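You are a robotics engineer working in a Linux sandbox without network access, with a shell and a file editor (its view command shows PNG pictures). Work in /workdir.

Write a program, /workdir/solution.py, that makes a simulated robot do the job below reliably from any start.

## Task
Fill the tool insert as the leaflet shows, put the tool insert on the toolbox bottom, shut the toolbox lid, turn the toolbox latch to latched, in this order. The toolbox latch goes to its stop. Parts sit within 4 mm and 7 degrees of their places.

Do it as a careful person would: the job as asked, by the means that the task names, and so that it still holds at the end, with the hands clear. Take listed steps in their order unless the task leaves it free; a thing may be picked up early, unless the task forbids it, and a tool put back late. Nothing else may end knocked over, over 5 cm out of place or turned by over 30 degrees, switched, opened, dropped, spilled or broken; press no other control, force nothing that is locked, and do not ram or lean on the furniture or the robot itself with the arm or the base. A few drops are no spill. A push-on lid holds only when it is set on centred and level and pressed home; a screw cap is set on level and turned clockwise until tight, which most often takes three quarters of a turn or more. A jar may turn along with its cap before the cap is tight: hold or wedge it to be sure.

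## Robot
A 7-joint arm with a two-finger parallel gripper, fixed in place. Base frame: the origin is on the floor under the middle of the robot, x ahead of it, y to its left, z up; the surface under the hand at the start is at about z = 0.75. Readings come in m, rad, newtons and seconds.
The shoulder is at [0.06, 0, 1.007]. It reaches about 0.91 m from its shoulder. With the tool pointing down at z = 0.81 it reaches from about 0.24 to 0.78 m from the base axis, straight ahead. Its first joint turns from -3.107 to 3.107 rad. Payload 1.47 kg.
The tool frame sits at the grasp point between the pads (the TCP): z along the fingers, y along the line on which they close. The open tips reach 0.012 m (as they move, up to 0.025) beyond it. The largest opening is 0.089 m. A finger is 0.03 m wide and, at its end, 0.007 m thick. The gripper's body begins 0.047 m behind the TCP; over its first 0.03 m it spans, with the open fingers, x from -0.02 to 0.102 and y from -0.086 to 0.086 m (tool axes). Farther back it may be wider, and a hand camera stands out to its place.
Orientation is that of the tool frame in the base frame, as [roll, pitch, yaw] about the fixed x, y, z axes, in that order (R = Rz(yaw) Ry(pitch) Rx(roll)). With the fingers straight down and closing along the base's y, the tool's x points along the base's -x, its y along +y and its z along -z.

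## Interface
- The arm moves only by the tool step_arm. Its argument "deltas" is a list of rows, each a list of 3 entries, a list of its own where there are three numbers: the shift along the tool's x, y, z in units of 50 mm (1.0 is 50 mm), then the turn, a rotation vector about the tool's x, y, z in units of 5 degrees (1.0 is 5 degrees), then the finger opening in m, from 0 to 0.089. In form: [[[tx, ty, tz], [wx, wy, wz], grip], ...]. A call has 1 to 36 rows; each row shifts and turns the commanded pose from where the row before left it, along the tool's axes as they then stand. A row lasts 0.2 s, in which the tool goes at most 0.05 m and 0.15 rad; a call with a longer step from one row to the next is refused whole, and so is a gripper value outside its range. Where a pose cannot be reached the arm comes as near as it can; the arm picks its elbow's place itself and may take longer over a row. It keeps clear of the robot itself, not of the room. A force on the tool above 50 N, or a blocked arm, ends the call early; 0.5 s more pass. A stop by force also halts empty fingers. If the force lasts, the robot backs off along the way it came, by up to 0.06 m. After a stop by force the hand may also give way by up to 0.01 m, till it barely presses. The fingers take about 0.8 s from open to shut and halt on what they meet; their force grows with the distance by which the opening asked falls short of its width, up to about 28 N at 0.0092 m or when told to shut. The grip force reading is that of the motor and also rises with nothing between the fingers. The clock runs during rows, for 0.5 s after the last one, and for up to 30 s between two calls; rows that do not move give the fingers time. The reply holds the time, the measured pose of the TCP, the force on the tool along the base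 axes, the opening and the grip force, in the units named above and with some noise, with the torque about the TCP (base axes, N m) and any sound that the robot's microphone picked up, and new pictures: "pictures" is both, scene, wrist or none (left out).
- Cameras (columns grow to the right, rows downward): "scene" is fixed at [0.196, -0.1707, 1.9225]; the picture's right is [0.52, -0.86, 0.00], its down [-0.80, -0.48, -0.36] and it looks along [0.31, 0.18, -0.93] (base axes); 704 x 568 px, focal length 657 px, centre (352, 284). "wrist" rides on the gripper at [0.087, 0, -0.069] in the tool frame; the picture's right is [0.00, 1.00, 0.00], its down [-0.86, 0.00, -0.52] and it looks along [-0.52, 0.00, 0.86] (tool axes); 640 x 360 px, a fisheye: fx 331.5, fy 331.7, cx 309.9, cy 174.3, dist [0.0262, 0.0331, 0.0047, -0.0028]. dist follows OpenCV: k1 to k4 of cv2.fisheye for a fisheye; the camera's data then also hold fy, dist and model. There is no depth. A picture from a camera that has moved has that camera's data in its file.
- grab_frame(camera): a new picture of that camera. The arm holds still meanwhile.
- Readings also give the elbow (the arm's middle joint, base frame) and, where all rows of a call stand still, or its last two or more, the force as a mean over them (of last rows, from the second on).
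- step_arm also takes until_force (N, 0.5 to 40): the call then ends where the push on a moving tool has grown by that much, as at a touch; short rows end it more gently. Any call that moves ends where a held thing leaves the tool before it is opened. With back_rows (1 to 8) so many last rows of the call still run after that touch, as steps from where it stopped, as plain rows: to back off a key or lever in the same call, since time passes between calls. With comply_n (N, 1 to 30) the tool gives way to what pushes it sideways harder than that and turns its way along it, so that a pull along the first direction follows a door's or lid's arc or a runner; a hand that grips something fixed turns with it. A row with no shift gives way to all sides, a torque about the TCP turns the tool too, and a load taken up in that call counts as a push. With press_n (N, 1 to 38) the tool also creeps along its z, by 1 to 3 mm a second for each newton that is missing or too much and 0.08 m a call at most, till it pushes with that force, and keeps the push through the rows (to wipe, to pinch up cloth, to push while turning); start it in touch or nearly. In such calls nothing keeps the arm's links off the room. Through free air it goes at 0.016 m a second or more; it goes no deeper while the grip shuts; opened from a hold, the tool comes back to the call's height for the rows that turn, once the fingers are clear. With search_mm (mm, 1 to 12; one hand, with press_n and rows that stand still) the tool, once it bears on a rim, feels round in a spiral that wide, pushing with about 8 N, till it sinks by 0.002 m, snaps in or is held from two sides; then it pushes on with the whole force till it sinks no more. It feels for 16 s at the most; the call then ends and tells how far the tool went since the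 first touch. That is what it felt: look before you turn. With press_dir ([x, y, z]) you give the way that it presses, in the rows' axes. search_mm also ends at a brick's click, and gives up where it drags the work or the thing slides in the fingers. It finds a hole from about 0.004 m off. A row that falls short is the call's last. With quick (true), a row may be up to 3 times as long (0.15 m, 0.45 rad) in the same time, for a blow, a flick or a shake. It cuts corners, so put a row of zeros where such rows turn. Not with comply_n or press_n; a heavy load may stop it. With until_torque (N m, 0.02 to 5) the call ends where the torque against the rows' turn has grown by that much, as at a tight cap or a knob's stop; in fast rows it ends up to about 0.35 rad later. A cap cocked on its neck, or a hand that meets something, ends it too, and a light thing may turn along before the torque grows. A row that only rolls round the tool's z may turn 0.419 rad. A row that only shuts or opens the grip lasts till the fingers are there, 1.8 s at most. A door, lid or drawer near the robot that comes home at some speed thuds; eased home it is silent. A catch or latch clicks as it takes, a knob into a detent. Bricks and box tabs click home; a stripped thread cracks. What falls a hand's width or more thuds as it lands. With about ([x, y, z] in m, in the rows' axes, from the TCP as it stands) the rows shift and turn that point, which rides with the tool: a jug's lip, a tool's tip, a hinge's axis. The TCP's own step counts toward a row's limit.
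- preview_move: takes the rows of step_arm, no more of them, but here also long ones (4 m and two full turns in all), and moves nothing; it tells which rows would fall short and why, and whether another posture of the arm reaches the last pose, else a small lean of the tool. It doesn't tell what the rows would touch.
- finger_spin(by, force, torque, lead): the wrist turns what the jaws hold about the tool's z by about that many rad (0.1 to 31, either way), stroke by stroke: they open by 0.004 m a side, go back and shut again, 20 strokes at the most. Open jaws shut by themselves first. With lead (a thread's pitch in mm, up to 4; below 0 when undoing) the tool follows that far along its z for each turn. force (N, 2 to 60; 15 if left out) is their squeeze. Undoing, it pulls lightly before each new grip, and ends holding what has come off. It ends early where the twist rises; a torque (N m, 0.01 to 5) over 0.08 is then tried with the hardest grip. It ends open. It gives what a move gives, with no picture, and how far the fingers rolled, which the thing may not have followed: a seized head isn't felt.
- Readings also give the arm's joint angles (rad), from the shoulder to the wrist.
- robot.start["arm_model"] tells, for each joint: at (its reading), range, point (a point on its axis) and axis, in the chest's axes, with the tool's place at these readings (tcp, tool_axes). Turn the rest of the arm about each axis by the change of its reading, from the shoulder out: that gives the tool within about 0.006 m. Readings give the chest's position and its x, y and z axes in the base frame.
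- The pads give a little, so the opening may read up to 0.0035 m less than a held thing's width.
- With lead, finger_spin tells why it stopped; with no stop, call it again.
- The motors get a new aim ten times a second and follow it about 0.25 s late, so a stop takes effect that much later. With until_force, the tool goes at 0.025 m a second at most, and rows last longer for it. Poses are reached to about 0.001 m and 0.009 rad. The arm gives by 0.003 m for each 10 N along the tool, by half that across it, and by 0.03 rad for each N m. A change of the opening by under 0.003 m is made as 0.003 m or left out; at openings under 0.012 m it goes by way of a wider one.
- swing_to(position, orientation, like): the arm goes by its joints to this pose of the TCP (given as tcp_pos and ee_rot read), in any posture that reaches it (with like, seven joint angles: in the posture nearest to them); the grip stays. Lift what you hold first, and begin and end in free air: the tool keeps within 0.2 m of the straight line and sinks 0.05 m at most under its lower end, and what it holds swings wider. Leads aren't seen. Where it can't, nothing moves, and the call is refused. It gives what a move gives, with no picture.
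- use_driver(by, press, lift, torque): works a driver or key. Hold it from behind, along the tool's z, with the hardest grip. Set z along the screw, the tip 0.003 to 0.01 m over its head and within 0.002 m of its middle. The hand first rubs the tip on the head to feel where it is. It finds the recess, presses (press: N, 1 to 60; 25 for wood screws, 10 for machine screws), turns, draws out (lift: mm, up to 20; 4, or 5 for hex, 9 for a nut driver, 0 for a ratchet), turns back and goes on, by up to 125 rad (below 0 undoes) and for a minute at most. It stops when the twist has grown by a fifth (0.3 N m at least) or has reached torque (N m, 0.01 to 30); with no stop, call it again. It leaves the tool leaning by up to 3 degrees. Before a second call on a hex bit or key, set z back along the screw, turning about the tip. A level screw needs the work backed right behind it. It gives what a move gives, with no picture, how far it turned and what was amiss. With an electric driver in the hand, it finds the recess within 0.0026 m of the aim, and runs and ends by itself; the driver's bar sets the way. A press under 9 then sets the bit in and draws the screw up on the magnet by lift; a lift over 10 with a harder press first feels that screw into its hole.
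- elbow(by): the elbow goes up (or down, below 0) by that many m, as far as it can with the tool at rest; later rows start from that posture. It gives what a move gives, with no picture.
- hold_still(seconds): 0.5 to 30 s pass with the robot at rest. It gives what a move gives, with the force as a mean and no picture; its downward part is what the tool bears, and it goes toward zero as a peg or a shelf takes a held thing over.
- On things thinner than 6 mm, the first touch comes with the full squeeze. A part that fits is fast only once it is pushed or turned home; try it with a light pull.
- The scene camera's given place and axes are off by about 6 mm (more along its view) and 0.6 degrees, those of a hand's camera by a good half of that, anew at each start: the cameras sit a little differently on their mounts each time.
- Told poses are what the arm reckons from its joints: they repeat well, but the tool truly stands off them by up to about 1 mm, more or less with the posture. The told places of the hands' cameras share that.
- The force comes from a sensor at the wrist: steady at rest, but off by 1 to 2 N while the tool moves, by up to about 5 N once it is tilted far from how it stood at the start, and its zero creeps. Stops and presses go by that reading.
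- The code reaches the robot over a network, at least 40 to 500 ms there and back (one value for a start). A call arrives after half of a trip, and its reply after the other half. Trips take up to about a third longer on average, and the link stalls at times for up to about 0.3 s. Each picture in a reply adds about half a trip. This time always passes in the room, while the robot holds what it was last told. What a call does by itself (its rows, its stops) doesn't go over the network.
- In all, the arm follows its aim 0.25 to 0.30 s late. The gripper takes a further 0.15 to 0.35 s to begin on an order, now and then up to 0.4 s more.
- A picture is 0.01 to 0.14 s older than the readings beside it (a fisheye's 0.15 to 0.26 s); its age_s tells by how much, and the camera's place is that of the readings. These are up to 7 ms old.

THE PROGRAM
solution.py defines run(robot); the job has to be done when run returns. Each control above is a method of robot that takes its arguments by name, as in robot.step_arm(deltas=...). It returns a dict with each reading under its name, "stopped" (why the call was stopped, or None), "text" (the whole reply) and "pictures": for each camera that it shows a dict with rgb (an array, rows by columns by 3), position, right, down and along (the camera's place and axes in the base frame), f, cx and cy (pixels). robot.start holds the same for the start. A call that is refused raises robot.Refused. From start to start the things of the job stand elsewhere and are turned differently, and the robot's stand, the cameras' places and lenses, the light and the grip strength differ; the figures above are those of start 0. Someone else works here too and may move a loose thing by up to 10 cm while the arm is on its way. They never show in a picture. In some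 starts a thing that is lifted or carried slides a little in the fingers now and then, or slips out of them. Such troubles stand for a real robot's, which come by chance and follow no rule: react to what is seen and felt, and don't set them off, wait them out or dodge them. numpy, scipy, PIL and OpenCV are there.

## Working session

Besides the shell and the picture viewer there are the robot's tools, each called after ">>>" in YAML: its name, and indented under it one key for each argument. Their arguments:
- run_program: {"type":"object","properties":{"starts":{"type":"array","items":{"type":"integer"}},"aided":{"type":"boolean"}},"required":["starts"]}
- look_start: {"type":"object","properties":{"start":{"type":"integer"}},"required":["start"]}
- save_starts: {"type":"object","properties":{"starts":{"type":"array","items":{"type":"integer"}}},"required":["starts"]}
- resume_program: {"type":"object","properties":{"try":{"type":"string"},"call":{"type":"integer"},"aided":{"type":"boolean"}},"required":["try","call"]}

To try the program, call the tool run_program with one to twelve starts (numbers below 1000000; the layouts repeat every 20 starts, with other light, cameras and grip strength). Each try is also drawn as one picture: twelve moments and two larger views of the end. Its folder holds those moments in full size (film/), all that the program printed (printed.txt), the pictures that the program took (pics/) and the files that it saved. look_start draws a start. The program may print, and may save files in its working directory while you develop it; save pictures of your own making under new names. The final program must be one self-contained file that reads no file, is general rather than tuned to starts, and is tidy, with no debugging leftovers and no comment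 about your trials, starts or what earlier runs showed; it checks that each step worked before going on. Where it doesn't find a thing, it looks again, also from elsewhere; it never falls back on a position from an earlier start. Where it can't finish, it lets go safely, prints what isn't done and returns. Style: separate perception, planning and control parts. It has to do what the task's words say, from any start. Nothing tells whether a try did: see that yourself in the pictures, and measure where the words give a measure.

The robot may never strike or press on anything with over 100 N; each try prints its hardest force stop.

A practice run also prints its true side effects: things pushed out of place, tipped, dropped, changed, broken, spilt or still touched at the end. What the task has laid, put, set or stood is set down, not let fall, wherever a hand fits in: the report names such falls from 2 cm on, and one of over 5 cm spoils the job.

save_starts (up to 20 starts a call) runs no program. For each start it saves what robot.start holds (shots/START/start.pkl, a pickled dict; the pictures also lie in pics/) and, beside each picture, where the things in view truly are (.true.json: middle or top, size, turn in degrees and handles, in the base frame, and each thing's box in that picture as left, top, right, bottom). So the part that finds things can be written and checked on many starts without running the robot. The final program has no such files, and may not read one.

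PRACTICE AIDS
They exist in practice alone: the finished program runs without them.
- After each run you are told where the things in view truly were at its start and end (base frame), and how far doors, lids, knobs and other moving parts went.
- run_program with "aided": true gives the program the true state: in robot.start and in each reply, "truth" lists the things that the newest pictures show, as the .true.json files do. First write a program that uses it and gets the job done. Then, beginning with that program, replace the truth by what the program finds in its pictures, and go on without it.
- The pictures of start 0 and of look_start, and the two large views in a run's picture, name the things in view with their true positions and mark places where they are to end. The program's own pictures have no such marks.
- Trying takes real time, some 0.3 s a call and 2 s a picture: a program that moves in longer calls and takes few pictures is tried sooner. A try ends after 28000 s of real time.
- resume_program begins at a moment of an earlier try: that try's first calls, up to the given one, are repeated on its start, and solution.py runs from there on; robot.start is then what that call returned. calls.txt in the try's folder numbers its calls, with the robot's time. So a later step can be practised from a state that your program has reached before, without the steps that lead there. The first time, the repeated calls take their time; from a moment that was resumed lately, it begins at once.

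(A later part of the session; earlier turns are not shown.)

```bash
cd /workdir; cat src/b_perception.py
```

```text
# ======================================================================================
# Perception: a coarse search by colour, then a fit of the thing's outline to the edges
# ======================================================================================

class Camera:
    """What is learnt about the wrist camera: how it sits on its mount, and its colour cast."""

    def __init__(self):
        self.mount = np.eye(4)
        self.gains = np.ones(3, np.float32)

    def balance(self, pictures):
        """Set the colour gains so that the table, which fills most of the pictures, looks like wood."""
        pixels = np.vstack([p["rgb"][::4, ::4].reshape(-1, 3) for p in pictures]) + 1.0
        pixels = pixels[pixels.sum(axis=1) > np.median(pixels.sum(axis=1)) * 0.8]
        gains = COLOURS["wood"] / np.median(pixels / pixels[:, 1:2], axis=0)
        self.gains = (gains / gains[1]).astype(np.float32)


def tint(rgb):
    """Two coordinates of colour that don't change with the light's strength, and the brightness."""
    axes = np.array([[0.707, -0.707, 0], [0.408, 0.408, -0.816], [0.333, 0.333, 0.333]], np.float32)
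    return np.log(rgb + 0.04) @ axes.T


def between(values, low, high, soft):
    return np.clip(np.minimum(values - low, high - values) / soft + 0.5, 0, 1)


def colour_chance(tints, colour):
    """How well the tints suit this colour, which glare may pale and the wood around may bleed into."""
    hues, wood = tints[..., :2], tint(COLOURS["wood"])[:2]
    warmth = hues @ unit(wood)
    vividness = norm(hues - np.clip(warmth, 0, 0.4)[..., None] * unit(wood), axis=-1)
    if colour in PLAIN_COLOURS:
        warm, bright, vivid = PLAIN_COLOURS[colour]
        return between(warmth, *warm, 0.05) * between(tints[..., 2], *bright, 0.3) * between(vividness, -1, vivid, 0.04)
    pure, near = tint(COLOURS[colour])[:2], 0.0
    for base in (0 * wood, 0.5 * wood, wood):
        share = np.clip((hues - base) @ (pure - base) / norm(pure - base) ** 2, 0, 1.7)
        off = norm(hues - base - share[..., None] * (pure - base), axis=-1)
        near = np.maximum(near, np.exp(-0.5 * (off / (0.025 + 0.08 * share * norm(pure))) ** 2))
    return near * between(vividness, 0.1, 9, 0.1)


class View:
    """A picture of the wrist camera, with the hand's pose and opening at that time."""

    def __init__(self, picture, camera, hand, gap):
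        self.camera, self.hand = camera, hand
        self.fingers = Thing("fingers", blocks(*(b + [[-1, -0.6, 0], [1, 0.6, 1]] for b in finger_boxes(gap)[:6])))
        axes = Rotation.from_matrix(np.transpose([picture["right"], picture["down"], picture["along"]]))
        self.told = frame(axes.as_matrix(), 1000 * np.array(picture["position"]))
        self.focal = np.array([picture["f"], picture.get("fy", picture["f"])])
        self.centre = np.array([picture["cx"], picture["cy"]])
        self.distortion = np.r_[1.0, picture["dist"]]
        image = cv2.GaussianBlur(picture["rgb"].astype(np.float32), (0, 0), 0.7) * camera.gains
        self.image = image * float(COLOURS["wood"][1] / np.percentile(image[::4, ::4, 1], 65))
        self.size = np.array(image.shape[1::-1])
        self._chances = {}

    @property
    def pose(self):
        return self.told @ self.camera.mount

    @property
    def eye(self):
        return self.pose[:3, 3]

    @property
    def way(self):
        return self.pose[:3, 2]

    def project(self, points):
        local = apply(inv(self.pose), points)
        off_axis = np.hypot(local[..., :1], local[..., 1:2]) + 1e-9
        angle = np.arctan2(off_axis, local[..., 2:])
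        bent = angle * np.polyval(self.distortion[::-1], np.minimum(angle, 1.3) ** 2)
        return self.centre + self.focal * local[..., :2] * bent / off_axis

    def sample(self, pixels, image=None):
        image = self.image if image is None else image
        return cv2.remap(image, pixels.astype(np.float32), None, cv2.INTER_LINEAR)

    def chance(self, colour):
        """For each pixel, the chance that it has this colour."""
        if colour not in self._chances:
            self._chances[colour] = colour_chance(tint(self.image), colour).astype(np.float32)
        return self._chances[colour]

    def shows(self, points, known=()):
        """Which points lie in the picture, and behind neither the fingers nor the known (thing, pose)."""
        pixels = self.project(points)
        seen = ((pixels > 5) & (pixels < self.size - 6)).all(axis=-1)
        for thing, pose in [(self.fingers, self.hand), *known]:
            seen[seen] = ~hides(thing, apply(inv(pose), points[seen]), apply(inv(pose), self.eye))
        return seen

    def uncovered(self, known=()):
        """A picture that is 0 where the fingers or the known (thing, pose) stand up from the table, else 1."""
        mask = np.ones(self.image.shape[:2], np.float32)
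        for thing, pose in [(self.fingers, self.hand), *known]:
            for piece in thing.pieces:
                points = apply(pose, silhouette(piece, apply(inv(pose), self.eye), 0.02)[0])
                points = points[apply(inv(self.pose), points)[:, 2] > 0]
                if len(points) > 2 and points[:, 2].max() > TABLE + BOARD_TOP + 1:
                    cv2.fillPoly(mask, [self.project(points).round().astype(np.int32)], 0.0)
        return mask


def hides(thing, points, eye):
    """Which points the thing hides from the eye; all in the thing's frame."""
    rays = unit(eye - points)
    centre = thing.vertices.mean(axis=0)
    hidden = norm(np.cross(centre - points, rays), axis=1) < norm(thing.vertices - centre, axis=1).max()
    if hidden.any():
        hidden[hidden] = np.any([piece.crossing(points[hidden], rays[hidden]) > 1.0 for piece in thing.pieces], axis=0)
    return hidden


def silhouette(piece, eye, spacing):
    """Points on the piece's contour at about this angle apart, its direction there, and the way out."""
    rays = piece.vertices - eye
    ahead = unit(unit(rays).mean(axis=0))
    right = unit(np.cross(ahead, (0.36, 0.48, 0.8)))
    flat = rays @ np.c_[right, np.cross(ahead, right)] / np.maximum(rays @ ahead, 1e-3)[:, None]
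    ring = cv2.convexHull(flat.astype(np.float32), returnPoints=False)[:, 0]
    ring = np.r_[ring, ring[0]]
    walked = np.r_[0, np.cumsum(norm(np.diff(unit(rays[ring]), axis=0), axis=1))]
    count = int(walked[-1] / spacing) + 4
    side, share = np.divmod(np.interp((np.arange(count) + 0.5) * walked[-1] / count, walked, range(len(ring))), 1)
    starts, ways = piece.vertices[ring[side.astype(int)]], np.diff(piece.vertices[ring], axis=0)[side.astype(int)]
    points = starts + share[:, None] * ways
    return points, unit(ways), unit(np.cross(ways, points - eye))


def outline_of(thing, eye):
    """The edges that the thing shows to an eye in its frame.

    Each sample holds a point, the edge's direction, the way out, and the colour inside the edge.
    """
    spacing = np.clip(np.ptp(thing.vertices, axis=0).max() / norm(eye) / 30, 0.006, 0.016)
    edges = [(piece.colour, *silhouette(piece, eye, spacing)) for piece in thing.pieces if piece.colour]
    contours = sum(len(edge[1]) for edge in edges)
    outline = np.vstack([np.stack(np.broadcast_arrays(*edge, COLOURS[colour]), axis=1)
                         for colour, *edge in [*edges, *thing.marks]])
    beside = outline[:, 0] + 0.25 * outline[:, 2]
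    rays = unit(eye - beside)
    keep = np.ones(len(outline), bool)
    for piece in thing.pieces:
        depth = piece.crossing(beside, rays)
        keep &= depth < 1.0
        if piece.colour:
            seam = np.isfinite(depth) & (outline[:, 3] == COLOURS[piece.colour]).all(axis=1)
            keep[:contours] &= ~seam[:contours]
    return outline[keep]


def visible_outline(thing, pose, view, known):
    outline = outline_of(thing, apply(inv(pose), view.eye))
    outline[:, :3] = outline[:, :3] @ pose[:3, :3].T
    outline[:, 0] += pose[:3, 3]
    return outline[view.shows(outline[:, 0], known)]


def find_edges(view, outline, reach):
    """Search across each sample for the step from its colour to the background.

    Returns the normals in the picture, the distances to the steps in pixels, and which were found.
    """
    points, tangents, outward, colours = outline.transpose(1, 0, 2)
    pixels = view.project(points)
    along = unit(view.project(points + 0.1 * tangents) - pixels)
    normals = along[:, ::-1] * (1, -1)
    normals *= np.sign(np.sum(normals * (view.project(points + 0.1 * outward) - pixels), axis=1))[:, None]
    steps = np.arange(-reach - 1, reach + 1.01, 0.5)
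    lines = pixels[:, None] + steps[:, None] * normals[:, None]
    profiles = np.mean([view.sample(np.clip(lines + side * along[:, None], 0, view.size - 1))
                        for side in (-1, 0, 1)], axis=0)
    inside, background = profiles[:, max(0, len(steps) // 2 - 5)], profiles[:, -1]
    lighting = inside.sum(axis=1, keepdims=True) / (colours.sum(axis=1, keepdims=True) + 1e-6)
    lit = colours * np.where(np.ptp(colours, axis=1, keepdims=True) > 0.12, lighting, 1.0)
    hue = lit - unit(background) * np.sum(lit * unit(background), axis=1, keepdims=True)
    contrast = unit(0.75 * hue + 0.25 * (lit - background))
    drops = profiles[:, :-2] - profiles[:, 2:]
    strength = np.where(colours.any(axis=1)[:, None], np.einsum("nsc,nc->ns", drops, contrast),
                        0.6 * norm(drops, axis=2))
    strength /= profiles.mean(axis=(1, 2))[:, None] + 0.05
    before, here, after = strength[:, :-2], strength[:, 1:-1], strength[:, 2:]
    peaks = np.where((here > before) & (here >= after), here, 0) * np.exp(-(steps[2:-2] / reach) ** 2)
    best = np.arange(len(peaks)), peaks.argmax(axis=1)
    bend = np.minimum(before[best] - 2 * here[best] + after[best], -1e-9)
    offsets = steps[2:-2][best[1]] + 0.25 * np.clip((before[best] - after[best]) / bend, -2, 2)
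    return normals, offsets, peaks[best] > 0.035


@dataclass
class Fit:
    pose: np.ndarray
    support: list           # for each view, the share of the visible outline that lies on edges
    strain: float           # how far the views disagree, in units of the arm's usual error
    colour: float = 0.0     # how much of the thing shows its colours
    aloft: bool = False     # whether it rests on something other than an open surface

    @property
    def score(self):
        return np.mean(self.support) + 0.3 * self.colour - 0.05 * self.strain - 0.08 * self.aloft


def is_sure(fit):
    return fit is not None and np.mean(fit.support) >= 0.72 and fit.colour >= 0.2


def twist_rows(gradients, points, pose):
    """How the distances in the picture change with a small shift and turn of this frame."""
    gradients = gradients @ pose[:3, :3]
    return np.c_[gradients, np.cross(apply(inv(pose), points), gradients)]


def fit_outline(thing, guess, views, leeway, reach=8.0, known=(), axes=None, mount_leeway=(0,) * 6):
    """Move the thing from the guess until its outline lies on the edges of the views.

    `leeway` tells how far it may be expected to shift along and turn about the `axes`, by default level
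    ones at its origin. With `mount_leeway`, the camera's mount is corrected along with it. Each of
    several views may also be a little off by itself, as the arm's poses are.
    """
    camera, pose = views[0].camera, guess
    axes = level_frame(guess) if axes is None else axes
    on_axes = inv(axes) @ guess
    slack = np.repeat([0.004 * norm(view.eye - guess[:3, 3]) * (len(views) > 1) for view in views], 3)
    stiffness = 1 / np.maximum(np.r_[leeway, mount_leeway, slack], 1e-6) ** 2
    moved, support = np.zeros(len(stiffness)), []
    for reach in np.r_[np.geomspace(reach, 2.0, 6), 2.0, 2.0]:
        rows, misses, support = [np.zeros((0, len(moved)))], [np.zeros(0)], []
        for view, offset, own in zip(views, moved[12:].reshape(-1, 3), np.eye(len(views))):
            outline = visible_outline(thing, shift(*offset) @ pose, view, known)
            if len(outline) < 6:
                support.append(0.0)
                continue
            normals, offsets, found = find_edges(view, outline, reach)
            points = outline[found, 0]
            slopes = view.project(points + 0.1 * np.eye(3)[:, None]) - view.project(points)
            gradients = np.einsum("anp,np->na", slopes, normals[found]) / 0.1
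            rows.append(np.c_[twist_rows(gradients, points, axes), -twist_rows(gradients, points, view.pose),
                              np.kron(own, gradients)])
            misses.append(offsets[found])
            support.append(np.mean(found & (np.abs(offsets) < 1.2)))
        rows, misses = np.vstack(rows), np.concatenate(misses)
        step = np.zeros(len(moved))
        for spread in np.geomspace(reach, max(0.4, reach / 5), 6):
            weights = 0.5 / (1 + ((misses - rows @ step) / spread) ** 2)
            step = np.linalg.solve(rows.T * weights @ rows + np.diag(stiffness),
                                   rows.T @ (weights * misses) - stiffness * moved)
        moved += step
        axes = axes @ shift(*step[:3]) @ turn(*step[3:6])
        pose = axes @ on_axes
        camera.mount = camera.mount @ shift(*step[6:9]) @ turn(*step[9:12])
    return Fit(pose, support, norm((moved * stiffness ** 0.5)[12:].reshape(-1, 3), axis=1).max())


def colour_share(view, colour, points, known):
    """For each of the points that the view shows, the chance that it has this colour."""
    points = points[view.shows(points, known)]
    return colour_chance(tint(view.sample(view.project(points)[None])[0]), colour) if len(points) else np.zeros(0)


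def showing(thing, pose, views, known):
    return [view for view in views if len(visible_outline(thing, pose, view, known)) >= 12]


def colour_match(thing, pose, views, known):
    """How much of the thing shows its colours; nothing for a socket that looks more like another one."""
    def share(probes):
        chances = np.concatenate([colour_share(view, colour, apply(pose, points), known)
                                  for view in views for colour, points in probes])
        return chances.mean() if len(chances) else 0.0

    own = [(colour, points) for colour, weight, points in thing.probes if weight > 0 and colour != "wood"]
    if not thing.is_socket:
        return share(own)
    (colour, points), = own
    rival = max(share([(other, points)]) for other in SLEEVES if other not in (colour, "white"))
    return share(own) * (rival < (0.1 if colour == "white" else share(own)))


def track(thing, guess, views, leeway, reach=8.0, known=(), axes=None, least=0.5):
    """The thing's fit near the guess, or None if the views don't show it there."""
    views = showing(thing, guess, views, known)
    if not views:
        return None
    fit = fit_outline(thing, guess, views, leeway, reach, known, axes)
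    fit.colour = colour_match(thing, fit.pose, views, known)
    return fit if min(fit.support) >= least and fit.strain < 2.5 else None


def search(thing, rest, views, area, cell, known=(), count=3):
    """The poses in this area, resting so, at which the thing's colours suit the views best, with their scores."""
    margin = int(max(norm(points, axis=1).max() for _, _, points in thing.probes) / cell) + 2
    xs, ys = (np.arange(low - margin * cell, high + margin * cell, cell) for low, high in area.T[:2])
    ground = np.stack(np.broadcast_arrays(xs[:, None], ys, 0.0), axis=-1)
    masks = [view.uncovered(known) for view in views]
    pixels, maps, probes = {}, {}, []
    for colour, weight, points in thing.probes:
        for point in apply(rest, points):
            level = 4 * round(point[2] / 4)
            if level not in pixels:
                pixels[level] = [view.project(ground + level * UP).astype(np.float32) for view in views]
            if (colour, level) not in maps:
                seen = sum(view.sample(at, mask) for view, at, mask in zip(views, pixels[level], masks))
                votes = sum(view.sample(at, mask * view.chance(colour))
                            for view, at, mask in zip(views, pixels[level], masks))
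                maps[colour, level] = (votes + 0.02) / (seen + 0.06)
            probes.append((maps[colour, level], weight, point))
    shape = len(xs) - 2 * margin, len(ys) - 2 * margin
    headings = [0.0] if rest[2, 0] > 0.9 else np.linspace(0, 2 * np.pi, min(max(4 * margin, 24), 120), endpoint=False)
    best, best_heading = np.full(shape, -np.inf, np.float32), np.zeros(shape)
    for heading in headings:
        score, spin = np.zeros(shape, np.float32), turn(z=heading)
        for votes, weight, point in probes:
            i, j = margin + np.round(apply(spin, point)[:2] / cell).astype(int)
            score += np.float32(weight) * votes[i:i + shape[0], j:j + shape[1]]
        best_heading[score > best] = heading
        best = np.maximum(best, score)
    best = best / sum(max(weight, 0) for _, weight, _ in probes)
    found, gap = [], max(2, int(10 / cell), margin // 4)
    for _ in range(count):
        i, j = np.unravel_index(cv2.GaussianBlur(best, (0, 0), 0.6).argmax(), shape)
        found.append((best[i, j], shift(xs[margin + i], ys[margin + j]) @ turn(z=best_heading[i, j]) @ rest))
        best[max(i - gap, 0):i + gap, max(j - gap, 0):j + gap] = -1
    return found


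def square_around(point, half):
    return np.array([point - half, point + half])


def end_for_end(part, pose):
    """The part turned round about the middle of its coloured stretch."""
    if part.is_socket:
        return pose @ turn(z=np.pi)
    middle = part.probes[0][2].mean(axis=0)
    turned = turn(z=np.pi) @ frame(pose[:3, :3])
    origin = apply(pose, middle) - apply(turned, middle)
    return shift(*origin[:2], pose[2, 3]) @ turned


def beyond(thing, point, known):
    """How far the point lies outside the known thing's footprint; infinity if the thing isn't known."""
    return min(((np.abs(apply(inv(pose), point)) - thing.vertices.max(axis=0))[:2].max()
                for other, pose in known if other is thing), default=np.inf)


def grounds(point, known):
    """The heights of the open surfaces on which a part may rest at this point: the table and the board."""
    off_board, off_insert = beyond(BOARD, point, known), beyond(INSERT, point, known)
    return [ground for ground, here in ((0.0, off_board > -6), (BOARD_TOP, off_board < 6 or off_board == np.inf))
            if here and off_insert > 0]


def settle(part, fit, known):
    """Give the fit the height and tilt of the part's rest if it is near to one. Tells whether it is possible at all."""
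    pose = fit.pose
    rest = part.rests[0 if stands(pose) else -1]
    rise, floors = rise_of(pose if stands(pose) else rest), grounds(pose[:3, 3], known)
    for ground in floors:
        if abs(rest[2, 3] + ground - pose[2, 3]) < 3 and abs(rise - rise_of(pose)) < 5 * DEG:
            fit.pose = axis_pose((*pose[:2, 3], rest[2, 3] + ground), heading_of(pose), rise)
            return True
    fit.aloft = True
    return pose[2, 3] > rest[2, 3] + min(floors, default=PLATE_TOP) - 3


def wide_apart(views, point):
    """Whether the views look at the point from sides different enough to tell its height."""
    ways = unit([view.eye - point for view in views]).reshape(-1, 3)
    return (ways @ ways.T).min(initial=1.0) < np.cos(35 * DEG)


def best_aligned(thing, poses, shifts, views, known):
    """Of the poses, moved by any of the shifts, the one whose outline runs most along the views' edges."""
    scores = np.zeros((len(poses), len(shifts)))
    for (score, pose), view in itertools.product(zip(scores, poses), views):
        outline = visible_outline(thing, pose, view, known)
        if len(outline):
            along = unit(view.project(outline[:, 0] + 0.1 * outline[:, 1]) - view.project(outline[:, 0]))
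            pixels = np.clip(view.project(outline[:, 0] + shifts[:, None]), 2, view.size - 3)
            across, lengthwise = (norm(view.sample(pixels + way) - view.sample(pixels - way), axis=2)
                                  for way in (along[:, ::-1] * (1, -1), along))
            score += np.tanh((across - lengthwise) / (0.15 * view.sample(pixels).mean(axis=2) + 0.01)).mean(axis=1)
    pose, offset = np.unravel_index(scores.argmax(), scores.shape)
    return shift(*shifts[offset]) @ poses[pose]


def fit_near(thing, guess, views, known, in_depth):
    """The fit of a thing up to a centimetre from the guess, or None. Only `in_depth` may its height differ."""
    lies, reach = not stands(guess), 10
    if thing.is_socket:
        headings, span = heading_of(guess) + np.arange(-30, 31, 15) * DEG, np.arange(-10, 10.1, 1.0)
        turned = [axis_pose(guess[:3, 3], heading, rise_of(guess)) for heading in headings]
        guess, reach = best_aligned(thing, turned if lies else [guess], lattice(span, span, [0]), views, known), 6
    fit = track(thing, guess, views, (8, 8, 6 * in_depth, 0, 0.1 * in_depth * lies, 0.3 * lies), reach, known)
    return fit if fit and (not in_depth or settle(thing, fit, known)) else None


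def locate(thing, guess, views, known):
    """The fit of a thing that is at rest near the guess, or None. A socket among the pegs most likely lies flat."""
    views = showing(thing, guess, views, known)
    fit = fit_near(thing, guess, views, known, isinstance(thing, Part) and wide_apart(views, guess[:3, 3]))
    if thing.is_socket and not stands(guess) and beyond(INSERT, guess[:3, 3], known) < 0:
        on_plate = shift(*guess[:2, 3], PLATE_TOP) @ turn(z=heading_of(guess)) @ thing.rests[-1]
        flat = fit_near(thing, on_plate, views, known, in_depth=False)
        if flat and (fit is None or flat.score > fit.score - 0.13):
            return flat
    return fit


def locate_on_cradles(screwdriver, guess, views, known):
    """The fit of a screwdriver that has come down anyhow on the insert under the guess, or None."""
    if beyond(INSERT, guess[:3, 3], known) > 30:
        return None
    middle, heading = (*guess[:2, 3], TABLE + PLATE_TOP + 15), heading_of(guess)
    poses = [axis_pose(middle, heading + side * DEG, rise * DEG) for side in range(-16, 17, 4) for rise in (-7, 0, 7)]
    shifts = apply(turn(z=heading), lattice(range(-20, 21, 4), range(-16, 17, 2), range(-9, 10, 3)))
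    fit = fit_near(screwdriver, best_aligned(screwdriver, poses, shifts, views, known), views, known, in_depth=True)
    return fit if is_sure(fit) else None


def calibrate(camera, thing, guess, views):
    """Correct the camera's mount so that views from all sides agree on a thing. Returns its pose, or None."""
    span, turned = np.arange(-18, 18.1, 2.0), [guess @ turn(z=spin * DEG) for spin in (-4, -2, 0, 2, 4)]
    seen = {}
    for view in views:
        aligned = best_aligned(thing, turned, lattice(span, span, span[1::4]), [view], ())
        fit = track(thing, aligned, [view], (4, 4, 6, 0, 0, 0.05))
        if fit and fit.support[0] > 0.7:
            seen[view] = fit.pose
    if len(seen) < 4:
        return None
    rows = np.vstack([np.c_[np.eye(3)[:, :2], -view.pose[:3, :3]] for view in seen])
    places = np.concatenate([pose[:3, 3] - guess[2, 3] * UP for pose in seen.values()])
    x, y, *offset = np.linalg.lstsq(rows, places, rcond=None)[0]
    before, camera.mount = camera.mount, camera.mount @ shift(*offset)
    pose = axis_pose((x, y, guess[2, 3]), heading_of(next(iter(seen.values()))))
    fit = fit_outline(thing, pose, list(seen), (4, 4, 0.1, 0, 0, 0.05), 6, mount_leeway=(4, 4, 4, 0.01, 0.01, 0.01))
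    if min(fit.support) > 0.65 and fit.strain < 2.5:
        return fit.pose
    camera.mount = before
    return None


def track_in_hand(thing, pose, view, pads, known, resting):
    """The fit of a held thing, or None. A long one may sit askew between the pads; others slide and tip when lifted."""
    pads = pads @ turn(y=np.arctan2(-pads[2, 0], -pads[2, 2]))
    leeway = (0.7, 0.4, 0.3, 0.01, 0.01, 0.02) if resting else (0.3, 0.4, 0.6, 0.01, 0.02, 0.02)

    def fit_among(turns, slides):
        poses = [pads @ turn(*angles * DEG) @ inv(pads) @ pose for angles in turns]
        guess = best_aligned(thing, poses, np.outer(slides, pads[:3, 2]), [view], known)
        return track(thing, guess, [view], leeway, 4, known, pads)

    fit, rival, lead = track(thing, pose, [view], leeway, 6, known, pads), None, 0.0
    in_sight = len(visible_outline(thing, pose, view, known)) > 0.6 * len(visible_outline(thing, pose, view, ()))
    if thing in SCREWDRIVERS:
        rival = fit_among(lattice([0], [0], np.arange(-3, 3.1, 0.5)), [0])
    elif thing is INSERT and not resting:
        rival = fit_among(lattice((-3, -1.5, 0, 1.5, 3), np.arange(-12, 13, 2), [0]), np.arange(0, 28, 0.7))
    elif in_sight and not resting:
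        rival, lead = fit_among(lattice([0], np.arange(-30, 31, 3), [0]), np.arange(0, 15, 0.5)), 0.12
    return rival if rival and rival.support[0] > (fit.support[0] if fit else 0.45) + lead else fit


def track_in_seat(part, seat, views, known):
    """The fit of a part that is in or near its seat, or None. A thin shaft may be lost in the shadows there."""
    in_depth, lies = wide_apart(showing(part, seat, views, known), seat[:3, 3]), not stands(seat)
    leeway = (3, 3, 4 if in_depth else 0.5, 0, 0.03 * lies, 0.03 * lies)
    fit = track(part, seat, views, leeway, 6, known, least=0.38 if lies else 0.45)
    return fit if fit and np.mean(fit.support) >= (0.45 if lies else 0.5) else None


def guesses_for(part, views, area, known):
    """The poses that the colours suggest most for each way and place to rest.

    On the insert, whose own colours are like the parts', they count only if the views can tell the height.
    """
    on_insert = PLATE_TOP + 12 * (not part.is_socket)

    def may_rest(pose, ground):
        if ground == on_insert:
            return (beyond(INSERT, pose[:3, 3], known) < 30
                    and wide_apart(showing(part, pose, views, known), pose[:3, 3]))
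        return ground in grounds(pose[:3, 3], known)

    for rest, ground in itertools.product(part.rests, (0.0, BOARD_TOP, on_insert)):
        found = search(part, shift(z=ground) @ rest, views, area, 2.0 if part.is_socket else 2.5, known, 8)
        for pose in [pose for score, pose in found if score > 0.15 and may_rest(pose, ground)][:3]:
            yield from (pose, end_for_end(part, pose))


def detect(thing, views, area, known):
    """The best fit of the thing anywhere in this area, or None."""
    if isinstance(thing, Part):
        guesses = guesses_for(thing, views, area, known)
    else:
        guesses = [pose for score, pose in search(thing, thing.rests[0], views, area, 5.0, known) if score > 0.15]
    fits = filter(None, [locate(thing, pose, views, known) for pose in guesses])
    return max((fit for fit in fits if np.mean(fit.support) > 0.62 and fit.colour > 0.2),
               key=lambda fit: fit.score, default=None)


def hex_evidence(socket, pose, view):
    """How much better the hexagon than the square drive explains the opening in the socket's +x end."""
    span = np.arange(-9, 9.1, 0.4)
    face = lattice([0], span, span)
    face = face[norm(face, axis=1) < socket.width / 2 - 0.8]
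    centres = lattice([12.7], *[np.arange(-1.5, 1.6, 0.5)] * 2)
    looks = tint(view.sample(view.project(apply(pose, centres[:, None] + face)))) * (1, 1, 0.2)
    looks -= looks.mean(axis=1, keepdims=True)
    looks /= norm(looks, axis=(1, 2), keepdims=True) + 1e-9

    def explained(sides, across):
        flats = np.roll(circle(8 * sides), 1, axis=1).reshape(sides, 8, 3)
        shapes = np.tanh((across / 2 - (flats @ face.T).max(axis=0)) / 0.7)
        return norm(unit(shapes - shapes.mean(axis=1, keepdims=True)) @ looks, axis=2).max()

    return explained(6, socket.width - 5) - explained(4, SQUARE_DRIVE)


def hex_first(socket, pose, views):
    """The socket's pose, turned round if the views show that its x axis points to the drive end."""
    ends, lead = (pose, end_for_end(socket, pose)), 0.0
    for (sign, end), view in itertools.product(zip((1, -1), ends), views):
        if unit(view.eye - end[:3, 3]) @ end[:3, 0] > 0.5 and view.shows(apply(end, [(12.5, 0, 0)]))[0]:
            lead += sign * (hex_evidence(socket, end, view) + 0.12)
    return ends[int(lead < 0)]


def tab_is_covered(pose, views):
    """Whether the black latch hides the red tab of the toolbox at this pose."""
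    chances = [colour_share(view, "lid", apply(pose, SHUT_TAB), ()) for view in views]
    return max((chance.mean() for chance in chances if len(chance)), default=1.0) < 0.25


def bare_table(views, spots):
    """Those of the spots round which the views show nothing but the table."""
    patch = np.vstack([radius * circle(12) for radius in (12, 30, 55, 85)])
    chances = [np.concatenate([colour_share(view, "wood", spot + patch, ()) for view in views]) for spot in spots]
    return [spot for spot, chance in zip(spots, chances) if len(chance) >= len(patch) and chance.mean() > 0.9]
```

```bash
cd /workdir; cat src/e_job.py
```

```text
# ======================================================================================
# The job
# ======================================================================================

class Setback(Exception):
    """A step didn't work."""


class NoWay(Setback):
    """The arm has no way to a pose."""


class GaveUp(Exception):
    """A step didn't work however often it was tried."""


class Worker:
    """The robot's skills: it travels, finds things, and takes and puts them."""

    def __init__(self, robot):
        self.arm, self.camera, self.scene = Arm(robot), Camera(), Scene()
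        self.kinematics = Kinematics(robot.start)
        self.planner = Planner(self.kinematics, self.scene)
        self.errand = None      # the errand of the thing in the hand
        self.held = None        # that thing's pose in the hand
        self.missed = {}        # for a thing, the ways along which it has just been looked at in vain
        self.astray = set()     # the things that turned out not to be where they were last seen

    @property
    def carried(self):
        return self.errand and self.errand.thing

    def on_table(self, bearing, radius):
        return (self.kinematics.shoulder + apply(turn(z=bearing), (radius, 0, 0))) * (1, 1, 0) + TABLE * UP

    # ---- Travelling

    def feel_load(self):
        """Note where the thing in the hand now is, or that it has slipped out."""
        thing = self.carried
        if thing:
            pose = self.arm.pose @ self.held
            self.scene.place(thing, pose)
            if self.arm.gap < 0.45 * self.errand.width:
                self.errand = None
                self.scene.place(thing, shift(*pose[:2, 3]) @ turn(z=heading_of(pose)) @ thing.rests[0])
                raise Setback(f"the {thing.name} slipped out of the fingers")

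    def move(self, *poses, **options):
        arrived = self.arm.move(*poses, **options)
        self.feel_load()
        if not arrived:
            raise Setback("the hand was stopped on its way")

    def lower(self, *poses, step=3.0):
        self.move(*poses, step=step, turn_step=1.5 * DEG, until_force=5)

    def swing(self, hand, joints, halvings=2):
        start = self.arm.joints
        arrived = self.arm.swing(hand, joints)
        self.feel_load()
        if not arrived:
            if self.arm.stopped:
                raise Setback("the arm was stopped on its way")
            if not halvings:
                raise NoWay("the arm couldn't swing over")
            middle = (start + joints) / 2
            self.swing(self.kinematics.forward(middle)[0], middle, halvings - 1)
            self.swing(hand, joints, halvings - 1)

    def travel(self, hand, joints):
        if joints is None:
            raise NoWay("the place is out of reach")
        route = self.planner.route(self.arm.joints, joints, self.arm.gap, self.carried)
        if self.carried is INSERT:
            poses = self.planner.level_carry(self.arm.joints, route, self.held)
            self.move(*poses[:-1], hand, step=14, turn_step=4 * DEG, until_force=10)
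            return
        for stop in route:
            self.swing(hand if stop is joints else self.kinematics.forward(stop)[0], stop)

    def back_off(self):
        """Come free after a setback: open what holds nothing, and go up."""
        if not self.carried and self.arm.opening == 0:
            self.arm.fingers(min(self.arm.gap + 8, 89))
        if self.arm.aim[2, 2] > -np.cos(45 * DEG):
            self.arm.move(drawn_back(self.arm.aim), step=5.0, until_force=10)
        lift = TABLE + 90 - lowest_point(self.arm.aim, self.arm.gap)
        if lift > 0:
            self.arm.move(shift(z=lift) @ self.arm.aim, step=5.0, until_force=10)

    # ---- Finding things

    def look(self):
        view = View(self.arm.look(), self.camera, self.arm.pose, self.arm.gap)
        self.feel_load()
        return view

    def look_at(self, target, distance, heading, pitches, shunned=()):
        """A view of the target from about this side, or None if there is no safe one."""
        found = self.planner.viewpoint(target, distance, heading, pitches, self.arm.gap, self.carried, shunned)
        try:
            self.travel(*found or (None, None))
        except NoWay:
            return None
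        return self.look()

    def views_of(self, plans, shunned=()):
        """The views that these (target, distance, heading, pitches) give, each along another way."""
        views = []
        for plan in plans:
            views += filter(None, [self.look_at(*plan, [*shunned, *(view.way for view in views)])])
        return views

    def close_views(self, thing):
        return self.views_of(self.planner.close_looks(thing), self.missed.get(thing, ()))

    def sight(self, thing, views, target, span=130):
        """Find the thing in the views: where it was last seen, else up to `span` from the target."""
        last, known = self.scene.get(thing), self.scene.known(thing)
        fits = [] if last is None else [locate(thing, last, views, known)]
        if fits and not is_sure(fits[0]) and thing in SCREWDRIVERS and len(views) > 1:
            fits.append(locate_on_cradles(thing, last, views, known))
        if views and not any(map(is_sure, fits)):
            fits.append(detect(thing, views, square_around(target, span), self.scene.known(*self.scene.group(thing))))
        fit = max(filter(None, fits), key=lambda fit: fit.score, default=None)
        if fit:
            self.scene.place(thing, fit.pose)
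        return fit is not None

    def sight_neighbours(self, thing, views):
        """Find the loose parts that were last seen near the thing, and those of its kind not yet seen."""
        target = self.scene[thing][:3, 3]
        for part in PARTS:
            if part in self.scene:
                may_be_near = norm(self.scene[part][:3, 3] - target) < 120
            else:
                may_be_near = part.is_socket == thing.is_socket
            if may_be_near and part not in (thing, self.carried, *self.scene.seated):
                self.sight(part, views, target)

    def measure(self, thing):
        """Fit the thing in two close views, and anew if they were badly aimed. Returns the views, or None."""
        for _ in range(3):
            expected, views = self.scene[thing], self.close_views(thing)
            missed = self.missed.pop(thing, [])
            if not self.sight(thing, views, expected[:3, 3]):
                self.missed[thing] = missed[-2:] + [view.way for view in views]
                return None
            distance, angle = apart(expected, self.scene[thing])
            if distance < 25 and np.sin(angle) < 0.4:
                break
        self.sight_neighbours(thing, views)
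        return views

    def find(self, thing):
        """Measure the thing where it was last seen; failing that, look for it round there and all over the table."""
        self.astray.discard(thing)
        views = thing in self.scene and self.measure(thing)
        last = self.scene[thing if thing in self.scene else INSERT][:3, 3]
        targets = [self.on_table(bearing * DEG, radius) for bearing in range(-100, 76, 25) for radius in (420, 660)]
        distance = 300 if isinstance(thing, Part) else 450
        for target in [last, *sorted(targets, key=lambda target: norm(target - last))]:
            if not views:
                view = self.look_at(target, distance, self.kinematics.bearing(target), (15, 31, 45))
                views = view and self.sight(thing, [view], target, 0.8 * distance) and self.measure(thing)
        if not views:
            raise Setback(f"the {thing.name} can't be found")
        return views

    def keep_up_with(self, thing, view, least=0.5, clear=0.7):
        """Correct the thing's pose by a view on the way to it. Only a fit with clear support may move it far."""
        pose, known = self.scene[thing], self.scene.known(thing)
        fit = track(thing, pose, [view], (3, 3, 0, 0, 0, 0.05 * (not stands(pose))), 6, known, least=least)
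        if fit is None and showing(thing, pose, [view], known):
            self.astray.add(thing)
            raise Setback(f"the {thing.name} isn't where it was")
        if fit and (fit.support[0] > clear or apart(pose, fit.pose)[0] < 1.2):
            self.scene.place(thing, fit.pose)

    # ---- Taking and putting

    def take(self, errand, grasp):
        thing = errand.thing
        self.scene.seated.discard(thing)
        self.arm.fingers(errand.width + OPEN_TO_TAKE)
        way = self.planner.way_to_grasp(errand, grasp)
        self.travel(way[0], self.planner.posture(way, self.scene.obstacles(thing)))
        for stage, step in ((1, 4.0), (2, 1.5)):
            self.keep_up_with(thing, self.look())
            self.lower(self.planner.way_to_grasp(errand, grasp)[stage], step=step)
        self.arm.fingers(0)
        if not errand.width - 5.5 < self.arm.gap < errand.width + 2:
            raise Setback(f"the fingers didn't get hold of the {thing.name}")
        self.errand, self.held = errand, inv(self.arm.pose) @ self.scene[thing]
        if thing is not INSERT and not errand.by_the_ends:
            self.held = pinched(self.held)
        self.check_hold(self.look(), resting=True)
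        self.move(*self.planner.way_down(errand, self.arm.aim)[-2::-1], step=6.0)

    def check_hold(self, view, resting=False):
        """See how the thing now lies in the fingers."""
        thing = self.carried
        pads = self.arm.pose @ shift(z=finger_tip(self.errand.width) - 5)
        fit = track_in_hand(thing, self.scene[thing], view, pads, self.scene.known(thing), resting)
        if fit:
            self.held = inv(self.arm.pose) @ fit.pose
            self.feel_load()

    def put(self):
        errand, thing = self.errand, self.carried
        found = (self.planner.place_for(errand, self.held)
                 or self.planner.place_for(errand, self.held, give=2.0 if errand.carrier else 12.0))
        if found is None:
            raise Setback(f"the {thing.name} can't be put in its place as it is held")
        way = self.planner.way_to_place(errand, found[1], self.held)
        self.travel(way[0], self.planner.posture(way, self.scene.obstacles(thing)))
        for stage in (0, 1):
            if stage:
                self.lower(way[1], step=4.0)
            view = self.look()
            self.check_hold(view)
            if errand.carrier:
                self.keep_up_with(errand.carrier, view)
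            way = self.planner.way_to_place(errand, found[1], self.held)
        self.lower(*way[1:-1], shift(z=13) @ way[-1], step=1.5)
        self.set_down(way[-1])
        place = self.planner.carrier_pose(errand) @ found[1]
        if errand.carrier and thing.is_socket:
            self.work_onto_peg(place, way[-1])
        self.let_go()
        self.scene.place(thing, place)
        self.move(*way[-2::-1], step=6.0)

    def set_down(self, hand):
        """Go the last stretch by touch."""
        aim = shift(*0.7 * self.arm.lag(self.held[:3, 3])) @ hand
        self.arm.move(shift(z=12.5) @ aim, shift(z=-3) @ aim, step=0.6, until_force=3.5)
        self.feel_load()

    def work_onto_peg(self, place, hand):
        """After an early touch, see whether the socket has slid in the fingers; if not, dab round for the peg."""
        socket, limit, first_touch = self.carried, place[2, 3] + 5, self.arm.pose[2, 3]
        if self.scene[socket][2, 3] > limit:
            self.check_hold(self.look())
        if self.scene[socket][2, 3] <= limit:
            return
        for offset in apply(turn(z=heading_of(hand)), np.vstack([1.8 * circle(6), 3.3 * circle(8)])):
            self.set_down(shift(*offset) @ hand)
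            if self.arm.pose[2, 3] < first_touch - PEG_HEIGHT / 2:
                return
        raise Setback(f"the {socket.name} didn't go down over its peg")

    def let_go(self):
        self.arm.fingers(self.errand.width + OPEN_TO_LEAVE)
        self.errand = None

    def deliver(self):
        """Put the thing in the hand in its place. After a setback, look anew, but never tilt the insert for it."""
        for tries_left in (2, 1, 0):
            try:
                return self.put()
            except Setback as setback:
                if not (self.carried and tries_left) or self.errand.carrier is OPEN_TOOLBOX:
                    raise
                print("Setback:", setback)
                self.back_off()
                if self.errand.carrier:
                    self.find(self.errand.carrier)

    def put_aside(self, taken_from):
        """Put the thing in the hand on a free spot, the insert back; failing that, down where it is."""
        thing = self.carried
        self.back_off()
        self.errand = (Errand(INSERT, [], [(0.0, taken_from)], None, STRAIGHT_DOWN) if thing is INSERT
                       else self.planner.table_errand(thing, [], thing.rests, self.errand.by_the_ends))
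        try:
            self.deliver()
        finally:
            if self.carried:
                self.arm.move(shift(z=TABLE - lowest_point(self.arm.aim, self.arm.gap)) @ self.arm.aim,
                              step=2.0, until_force=3.5)
                self.feel_load()
                self.let_go()

    def do_errand(self, errands):
        """Do the first of the errands for which there is a grasp. It ends with the hand empty."""
        errand, grasp = self.planner.first_doable(errands)
        if errand is None:
            raise Setback("the fingers have no room")
        taken_from = self.scene[errand.thing]
        try:
            self.take(errand, grasp)
            self.deliver()
        finally:
            if self.carried:
                self.put_aside(taken_from)

    # ---- Moving what is hinged to the toolbox; the ways are given in its frame

    def begin_at(self, toolbox, way):
        """Go to the beginning of the way in a posture that allows all of it."""
        poses = [self.scene[toolbox] @ hand for hand in way]
        for joints in self.planner.easy_postures(poses, self.scene.obstacles(toolbox)):
            self.travel(poses[0], joints)
            if self.arm.can_follow(poses[::len(poses) // 35 + 1][1:] + poses[-1:]):
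                self.keep_up_with(toolbox, self.look(), least=0.35, clear=0.78)
                return
        raise Setback("the arm has no posture for this move")

    def along(self, toolbox, way, **options):
        self.move(*(self.scene[toolbox] @ hand for hand in way), **options)

    def lead(self, toolbox, way, squeezed):
        """Pinch what is at the way's start, lead it along if it is there, and draw back."""
        self.arm.fingers(OPEN_AT_TOOLBOX)
        self.begin_at(toolbox, [drawn_back(way[0]), *way, drawn_back(way[-1])])
        try:
            self.along(toolbox, way[:1], step=3.0, until_force=5)
            self.arm.fingers(squeezed)
            if self.arm.gap > squeezed + 1:
                self.along(toolbox, way[1:])
        finally:
            self.arm.fingers(OPEN_AT_TOOLBOX)
            self.arm.move(drawn_back(self.arm.aim), step=8.0)


class Job(Worker):
    """The task's steps, each with its check."""

    def attempt(self, step, *things, tries):
        """Repeat a step until it tells that it is done. What has gone astray is found first."""
        trouble = "its check failed"
        for _ in range(tries):
            try:
                for thing in self.astray.intersection(self.scene):
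                    self.find(thing)
                if step(*things):
                    return
            except (Setback, self.arm.robot.Refused) as setback:
                trouble = setback
                print("Setback:", setback)
                self.back_off()
        raise GaveUp(trouble)

    def survey(self):
        """Look over the table from high up until the insert and the toolbox are found. Returns the views."""
        shots = []
        for bearings in ((30, -5, -40, -70), (-105, 65), (100, -140)):
            for bearing in np.array(bearings) * DEG:
                self.travel(*self.planner.viewpoint(self.on_table(bearing, 560), 470, bearing, [31], self.arm.gap)
                            or (None, None))
                shots.append((self.arm.look(), self.camera, self.arm.pose, self.arm.gap))
            self.camera.balance([shot[0] for shot in shots[:3]])
            views, area = [View(*shot) for shot in shots], square_around(self.kinematics.shoulder, 900)
            self.scene.clear()
            for thing, cell in ((OPEN_TOOLBOX, 8), (LEAFLET, 8), (INSERT, 4), (BOARD, 4)):
                score, pose = search(thing, thing.rests[0], views, area, cell, self.scene.known())[0]
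                if score > 0.5:
                    self.scene[thing] = pose
            if INSERT in self.scene and OPEN_TOOLBOX in self.scene:
                return views
        raise Setback("the tool insert and the open toolbox can't both be found")

    def learn_camera_mount(self):
        """Calibrate the camera by views of the insert from above and from four sides."""
        target = self.scene[INSERT][:3, 3]
        view = self.look_at(target, 300, self.kinematics.bearing(target), (31, 20))
        score, pose = search(INSERT, INSERT.rests[0], [view], square_around(target, 150), 3)[0] if view else (0, None)
        if score < 0.4:
            raise Setback("the tool insert isn't where it was")
        self.scene[INSERT] = pose
        views = [self.look_at(apply(pose, (60, 0, 0)), 190, heading_of(pose) + side * DEG, (15, 0, 25))
                 for side in (-90, 0, 90, 180)]
        pose = calibrate(self.camera, INSERT, pose, [view, *filter(None, views)])
        if pose is None:
            raise Setback("the views of the tool insert don't agree")
        self.scene[INSERT] = pose

    def take_stock(self):
        """Note where the things are, and where the table is free."""
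        overview = self.survey()
        self.learn_camera_mount()
        for part in SCREWDRIVERS:
            self.sight(part, overview, self.on_table(-40 * DEG, 520), 480)
        if BOARD in self.scene:
            target, views = self.scene[BOARD][:3, 3], self.close_views(BOARD)
            for thing in (BOARD, *SOCKETS):
                self.sight(thing, views, target)
        spots = [self.on_table(bearing * DEG, radius) for bearing in range(-75, 61, 5) for radius in (420, 480, 540)]
        self.scene.free_spots = bare_table(overview, spots)
        return True

    def note_seat(self, part):
        """Tell whether the part was last seen in its seat, and note it."""
        distance, angle = apart(self.scene[part], self.scene[INSERT] @ part.seat)
        if distance < (2.7 if part.is_socket else 3.2) and angle < 5 * DEG:
            self.scene.seated.add(part)
        return part in self.scene.seated

    def check_seat(self, part, views):
        """Tell whether the views show the part in its seat, and note it."""
        self.scene.seated.discard(part)
        fit = track_in_seat(part, self.scene[INSERT] @ part.seat, views, self.scene.known(part))
        if fit:
            self.scene[part] = fit.pose
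        return fit is not None and self.note_seat(part)

    def is_found_in_seat(self, part):
        """Find the part, wherever it is. Tell whether that is in its seat, and note it."""
        views = self.find(part)
        if part.is_socket:
            self.scene[part] = hex_first(part, self.scene[part], views)
        if not self.scene.on_insert(part):
            return False
        self.keep_up_with(INSERT, views[-1])
        return self.note_seat(part)

    def seat(self, part):
        """Bring the part into its seat, or one step nearer to it. Tells whether it is seated."""
        if self.is_found_in_seat(part):
            return True
        self.do_errand(self.planner.errands_for(part))
        if apart(self.scene[part], self.scene[INSERT] @ part.seat)[0] > 15:
            return False
        view = self.look()
        self.keep_up_with(INSERT, view)
        return self.check_seat(part, [view])

    def fill_insert(self):
        """Seat the parts, then any that had to make room for another, and check them all."""
        for part in PARTS * 2:
            if part not in self.scene.seated:
                self.attempt(self.seat, part, tries=18)
        views = self.find(INSERT)
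        for part in SCREWDRIVERS:
            self.check_seat(part, views)
        views = self.views_of(self.planner.looks_at_pegs())
        self.sight(INSERT, views, self.scene[INSERT][:3, 3], 40)
        for part in SOCKETS:
            self.check_seat(part, views)
        return all(part in self.scene.seated or self.is_found_in_seat(part) for part in PARTS)

    def insert_is_stowed(self):
        return norm(apply(inv(self.scene[OPEN_TOOLBOX]), self.scene[INSERT][:3, 3])[:2]) < 8

    def parts_stayed_seated(self):
        """Look down into the toolbox from several sides, until each part has shown in its seat."""
        unseen, target = PARTS, self.scene[INSERT][:3, 3]
        for side in (0, 90, -90, 45, -45):
            view = self.look_at(target, 260, heading_of(self.scene[OPEN_TOOLBOX]) + side * DEG, (31, 25, 38))
            if view and self.sight(INSERT, [view], target, 40):
                unseen = [part for part in unseen if not self.check_seat(part, [view])]
            if not unseen:
                return True
        return False

    def stow_insert(self):
        self.find(OPEN_TOOLBOX)
        if not self.insert_is_stowed():
            self.attempt(self.fill_insert, tries=2)
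            self.do_errand([stow_errand()])
        return self.parts_stayed_seated() and self.insert_is_stowed()

    def lid_is_shut(self):
        """Measure the toolbox as a shut one; if it doesn't look so, note it as open again."""
        self.scene[SHUT_TOOLBOX] = self.scene.pop(OPEN_TOOLBOX)
        if not self.measure(SHUT_TOOLBOX):
            self.scene[OPEN_TOOLBOX] = self.scene.pop(SHUT_TOOLBOX)
        return SHUT_TOOLBOX in self.scene

    def shut_lid(self):
        self.find(OPEN_TOOLBOX)
        try:
            self.lead(OPEN_TOOLBOX, lid_arc(), 31)
        except Setback as setback:
            print("Setback:", setback)
        self.arm.heard = ""
        return self.lid_is_shut()

    def push_latch_up(self):
        way = latch_push()
        self.arm.fingers(0)
        self.begin_at(SHUT_TOOLBOX, way)
        self.along(SHUT_TOOLBOX, way[1:2], step=6.0, until_force=8)
        self.along(SHUT_TOOLBOX, way[2:-1], step=2.0)
        self.along(SHUT_TOOLBOX, way[-1:], step=8.0)

    def is_latched(self):
        views = self.find(SHUT_TOOLBOX)
        return "click" in self.arm.heard and tab_is_covered(self.scene[SHUT_TOOLBOX], views)

    def turn_latch(self):
        if self.is_latched():
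            return True
        self.lead(SHUT_TOOLBOX, latch_lift(), 33)
        self.push_latch_up()
        self.lead(SHUT_TOOLBOX, latch_twist(), 30)
        return self.is_latched()

    def run(self):
        steps = {"finding the things": self.take_stock, "filling the tool insert": self.fill_insert,
                 "putting the insert into the toolbox": self.stow_insert,
                 "shutting the lid": self.shut_lid, "latching the toolbox": self.turn_latch}
        for index, step in enumerate(steps.values()):
            try:
                self.attempt(step, tries=3)
            except GaveUp as trouble:
                print(f"Not done: {', '.join(list(steps)[index:])} ({trouble}).")
                return
        print("Done.")


def run(robot):
    Job(robot).run()
```

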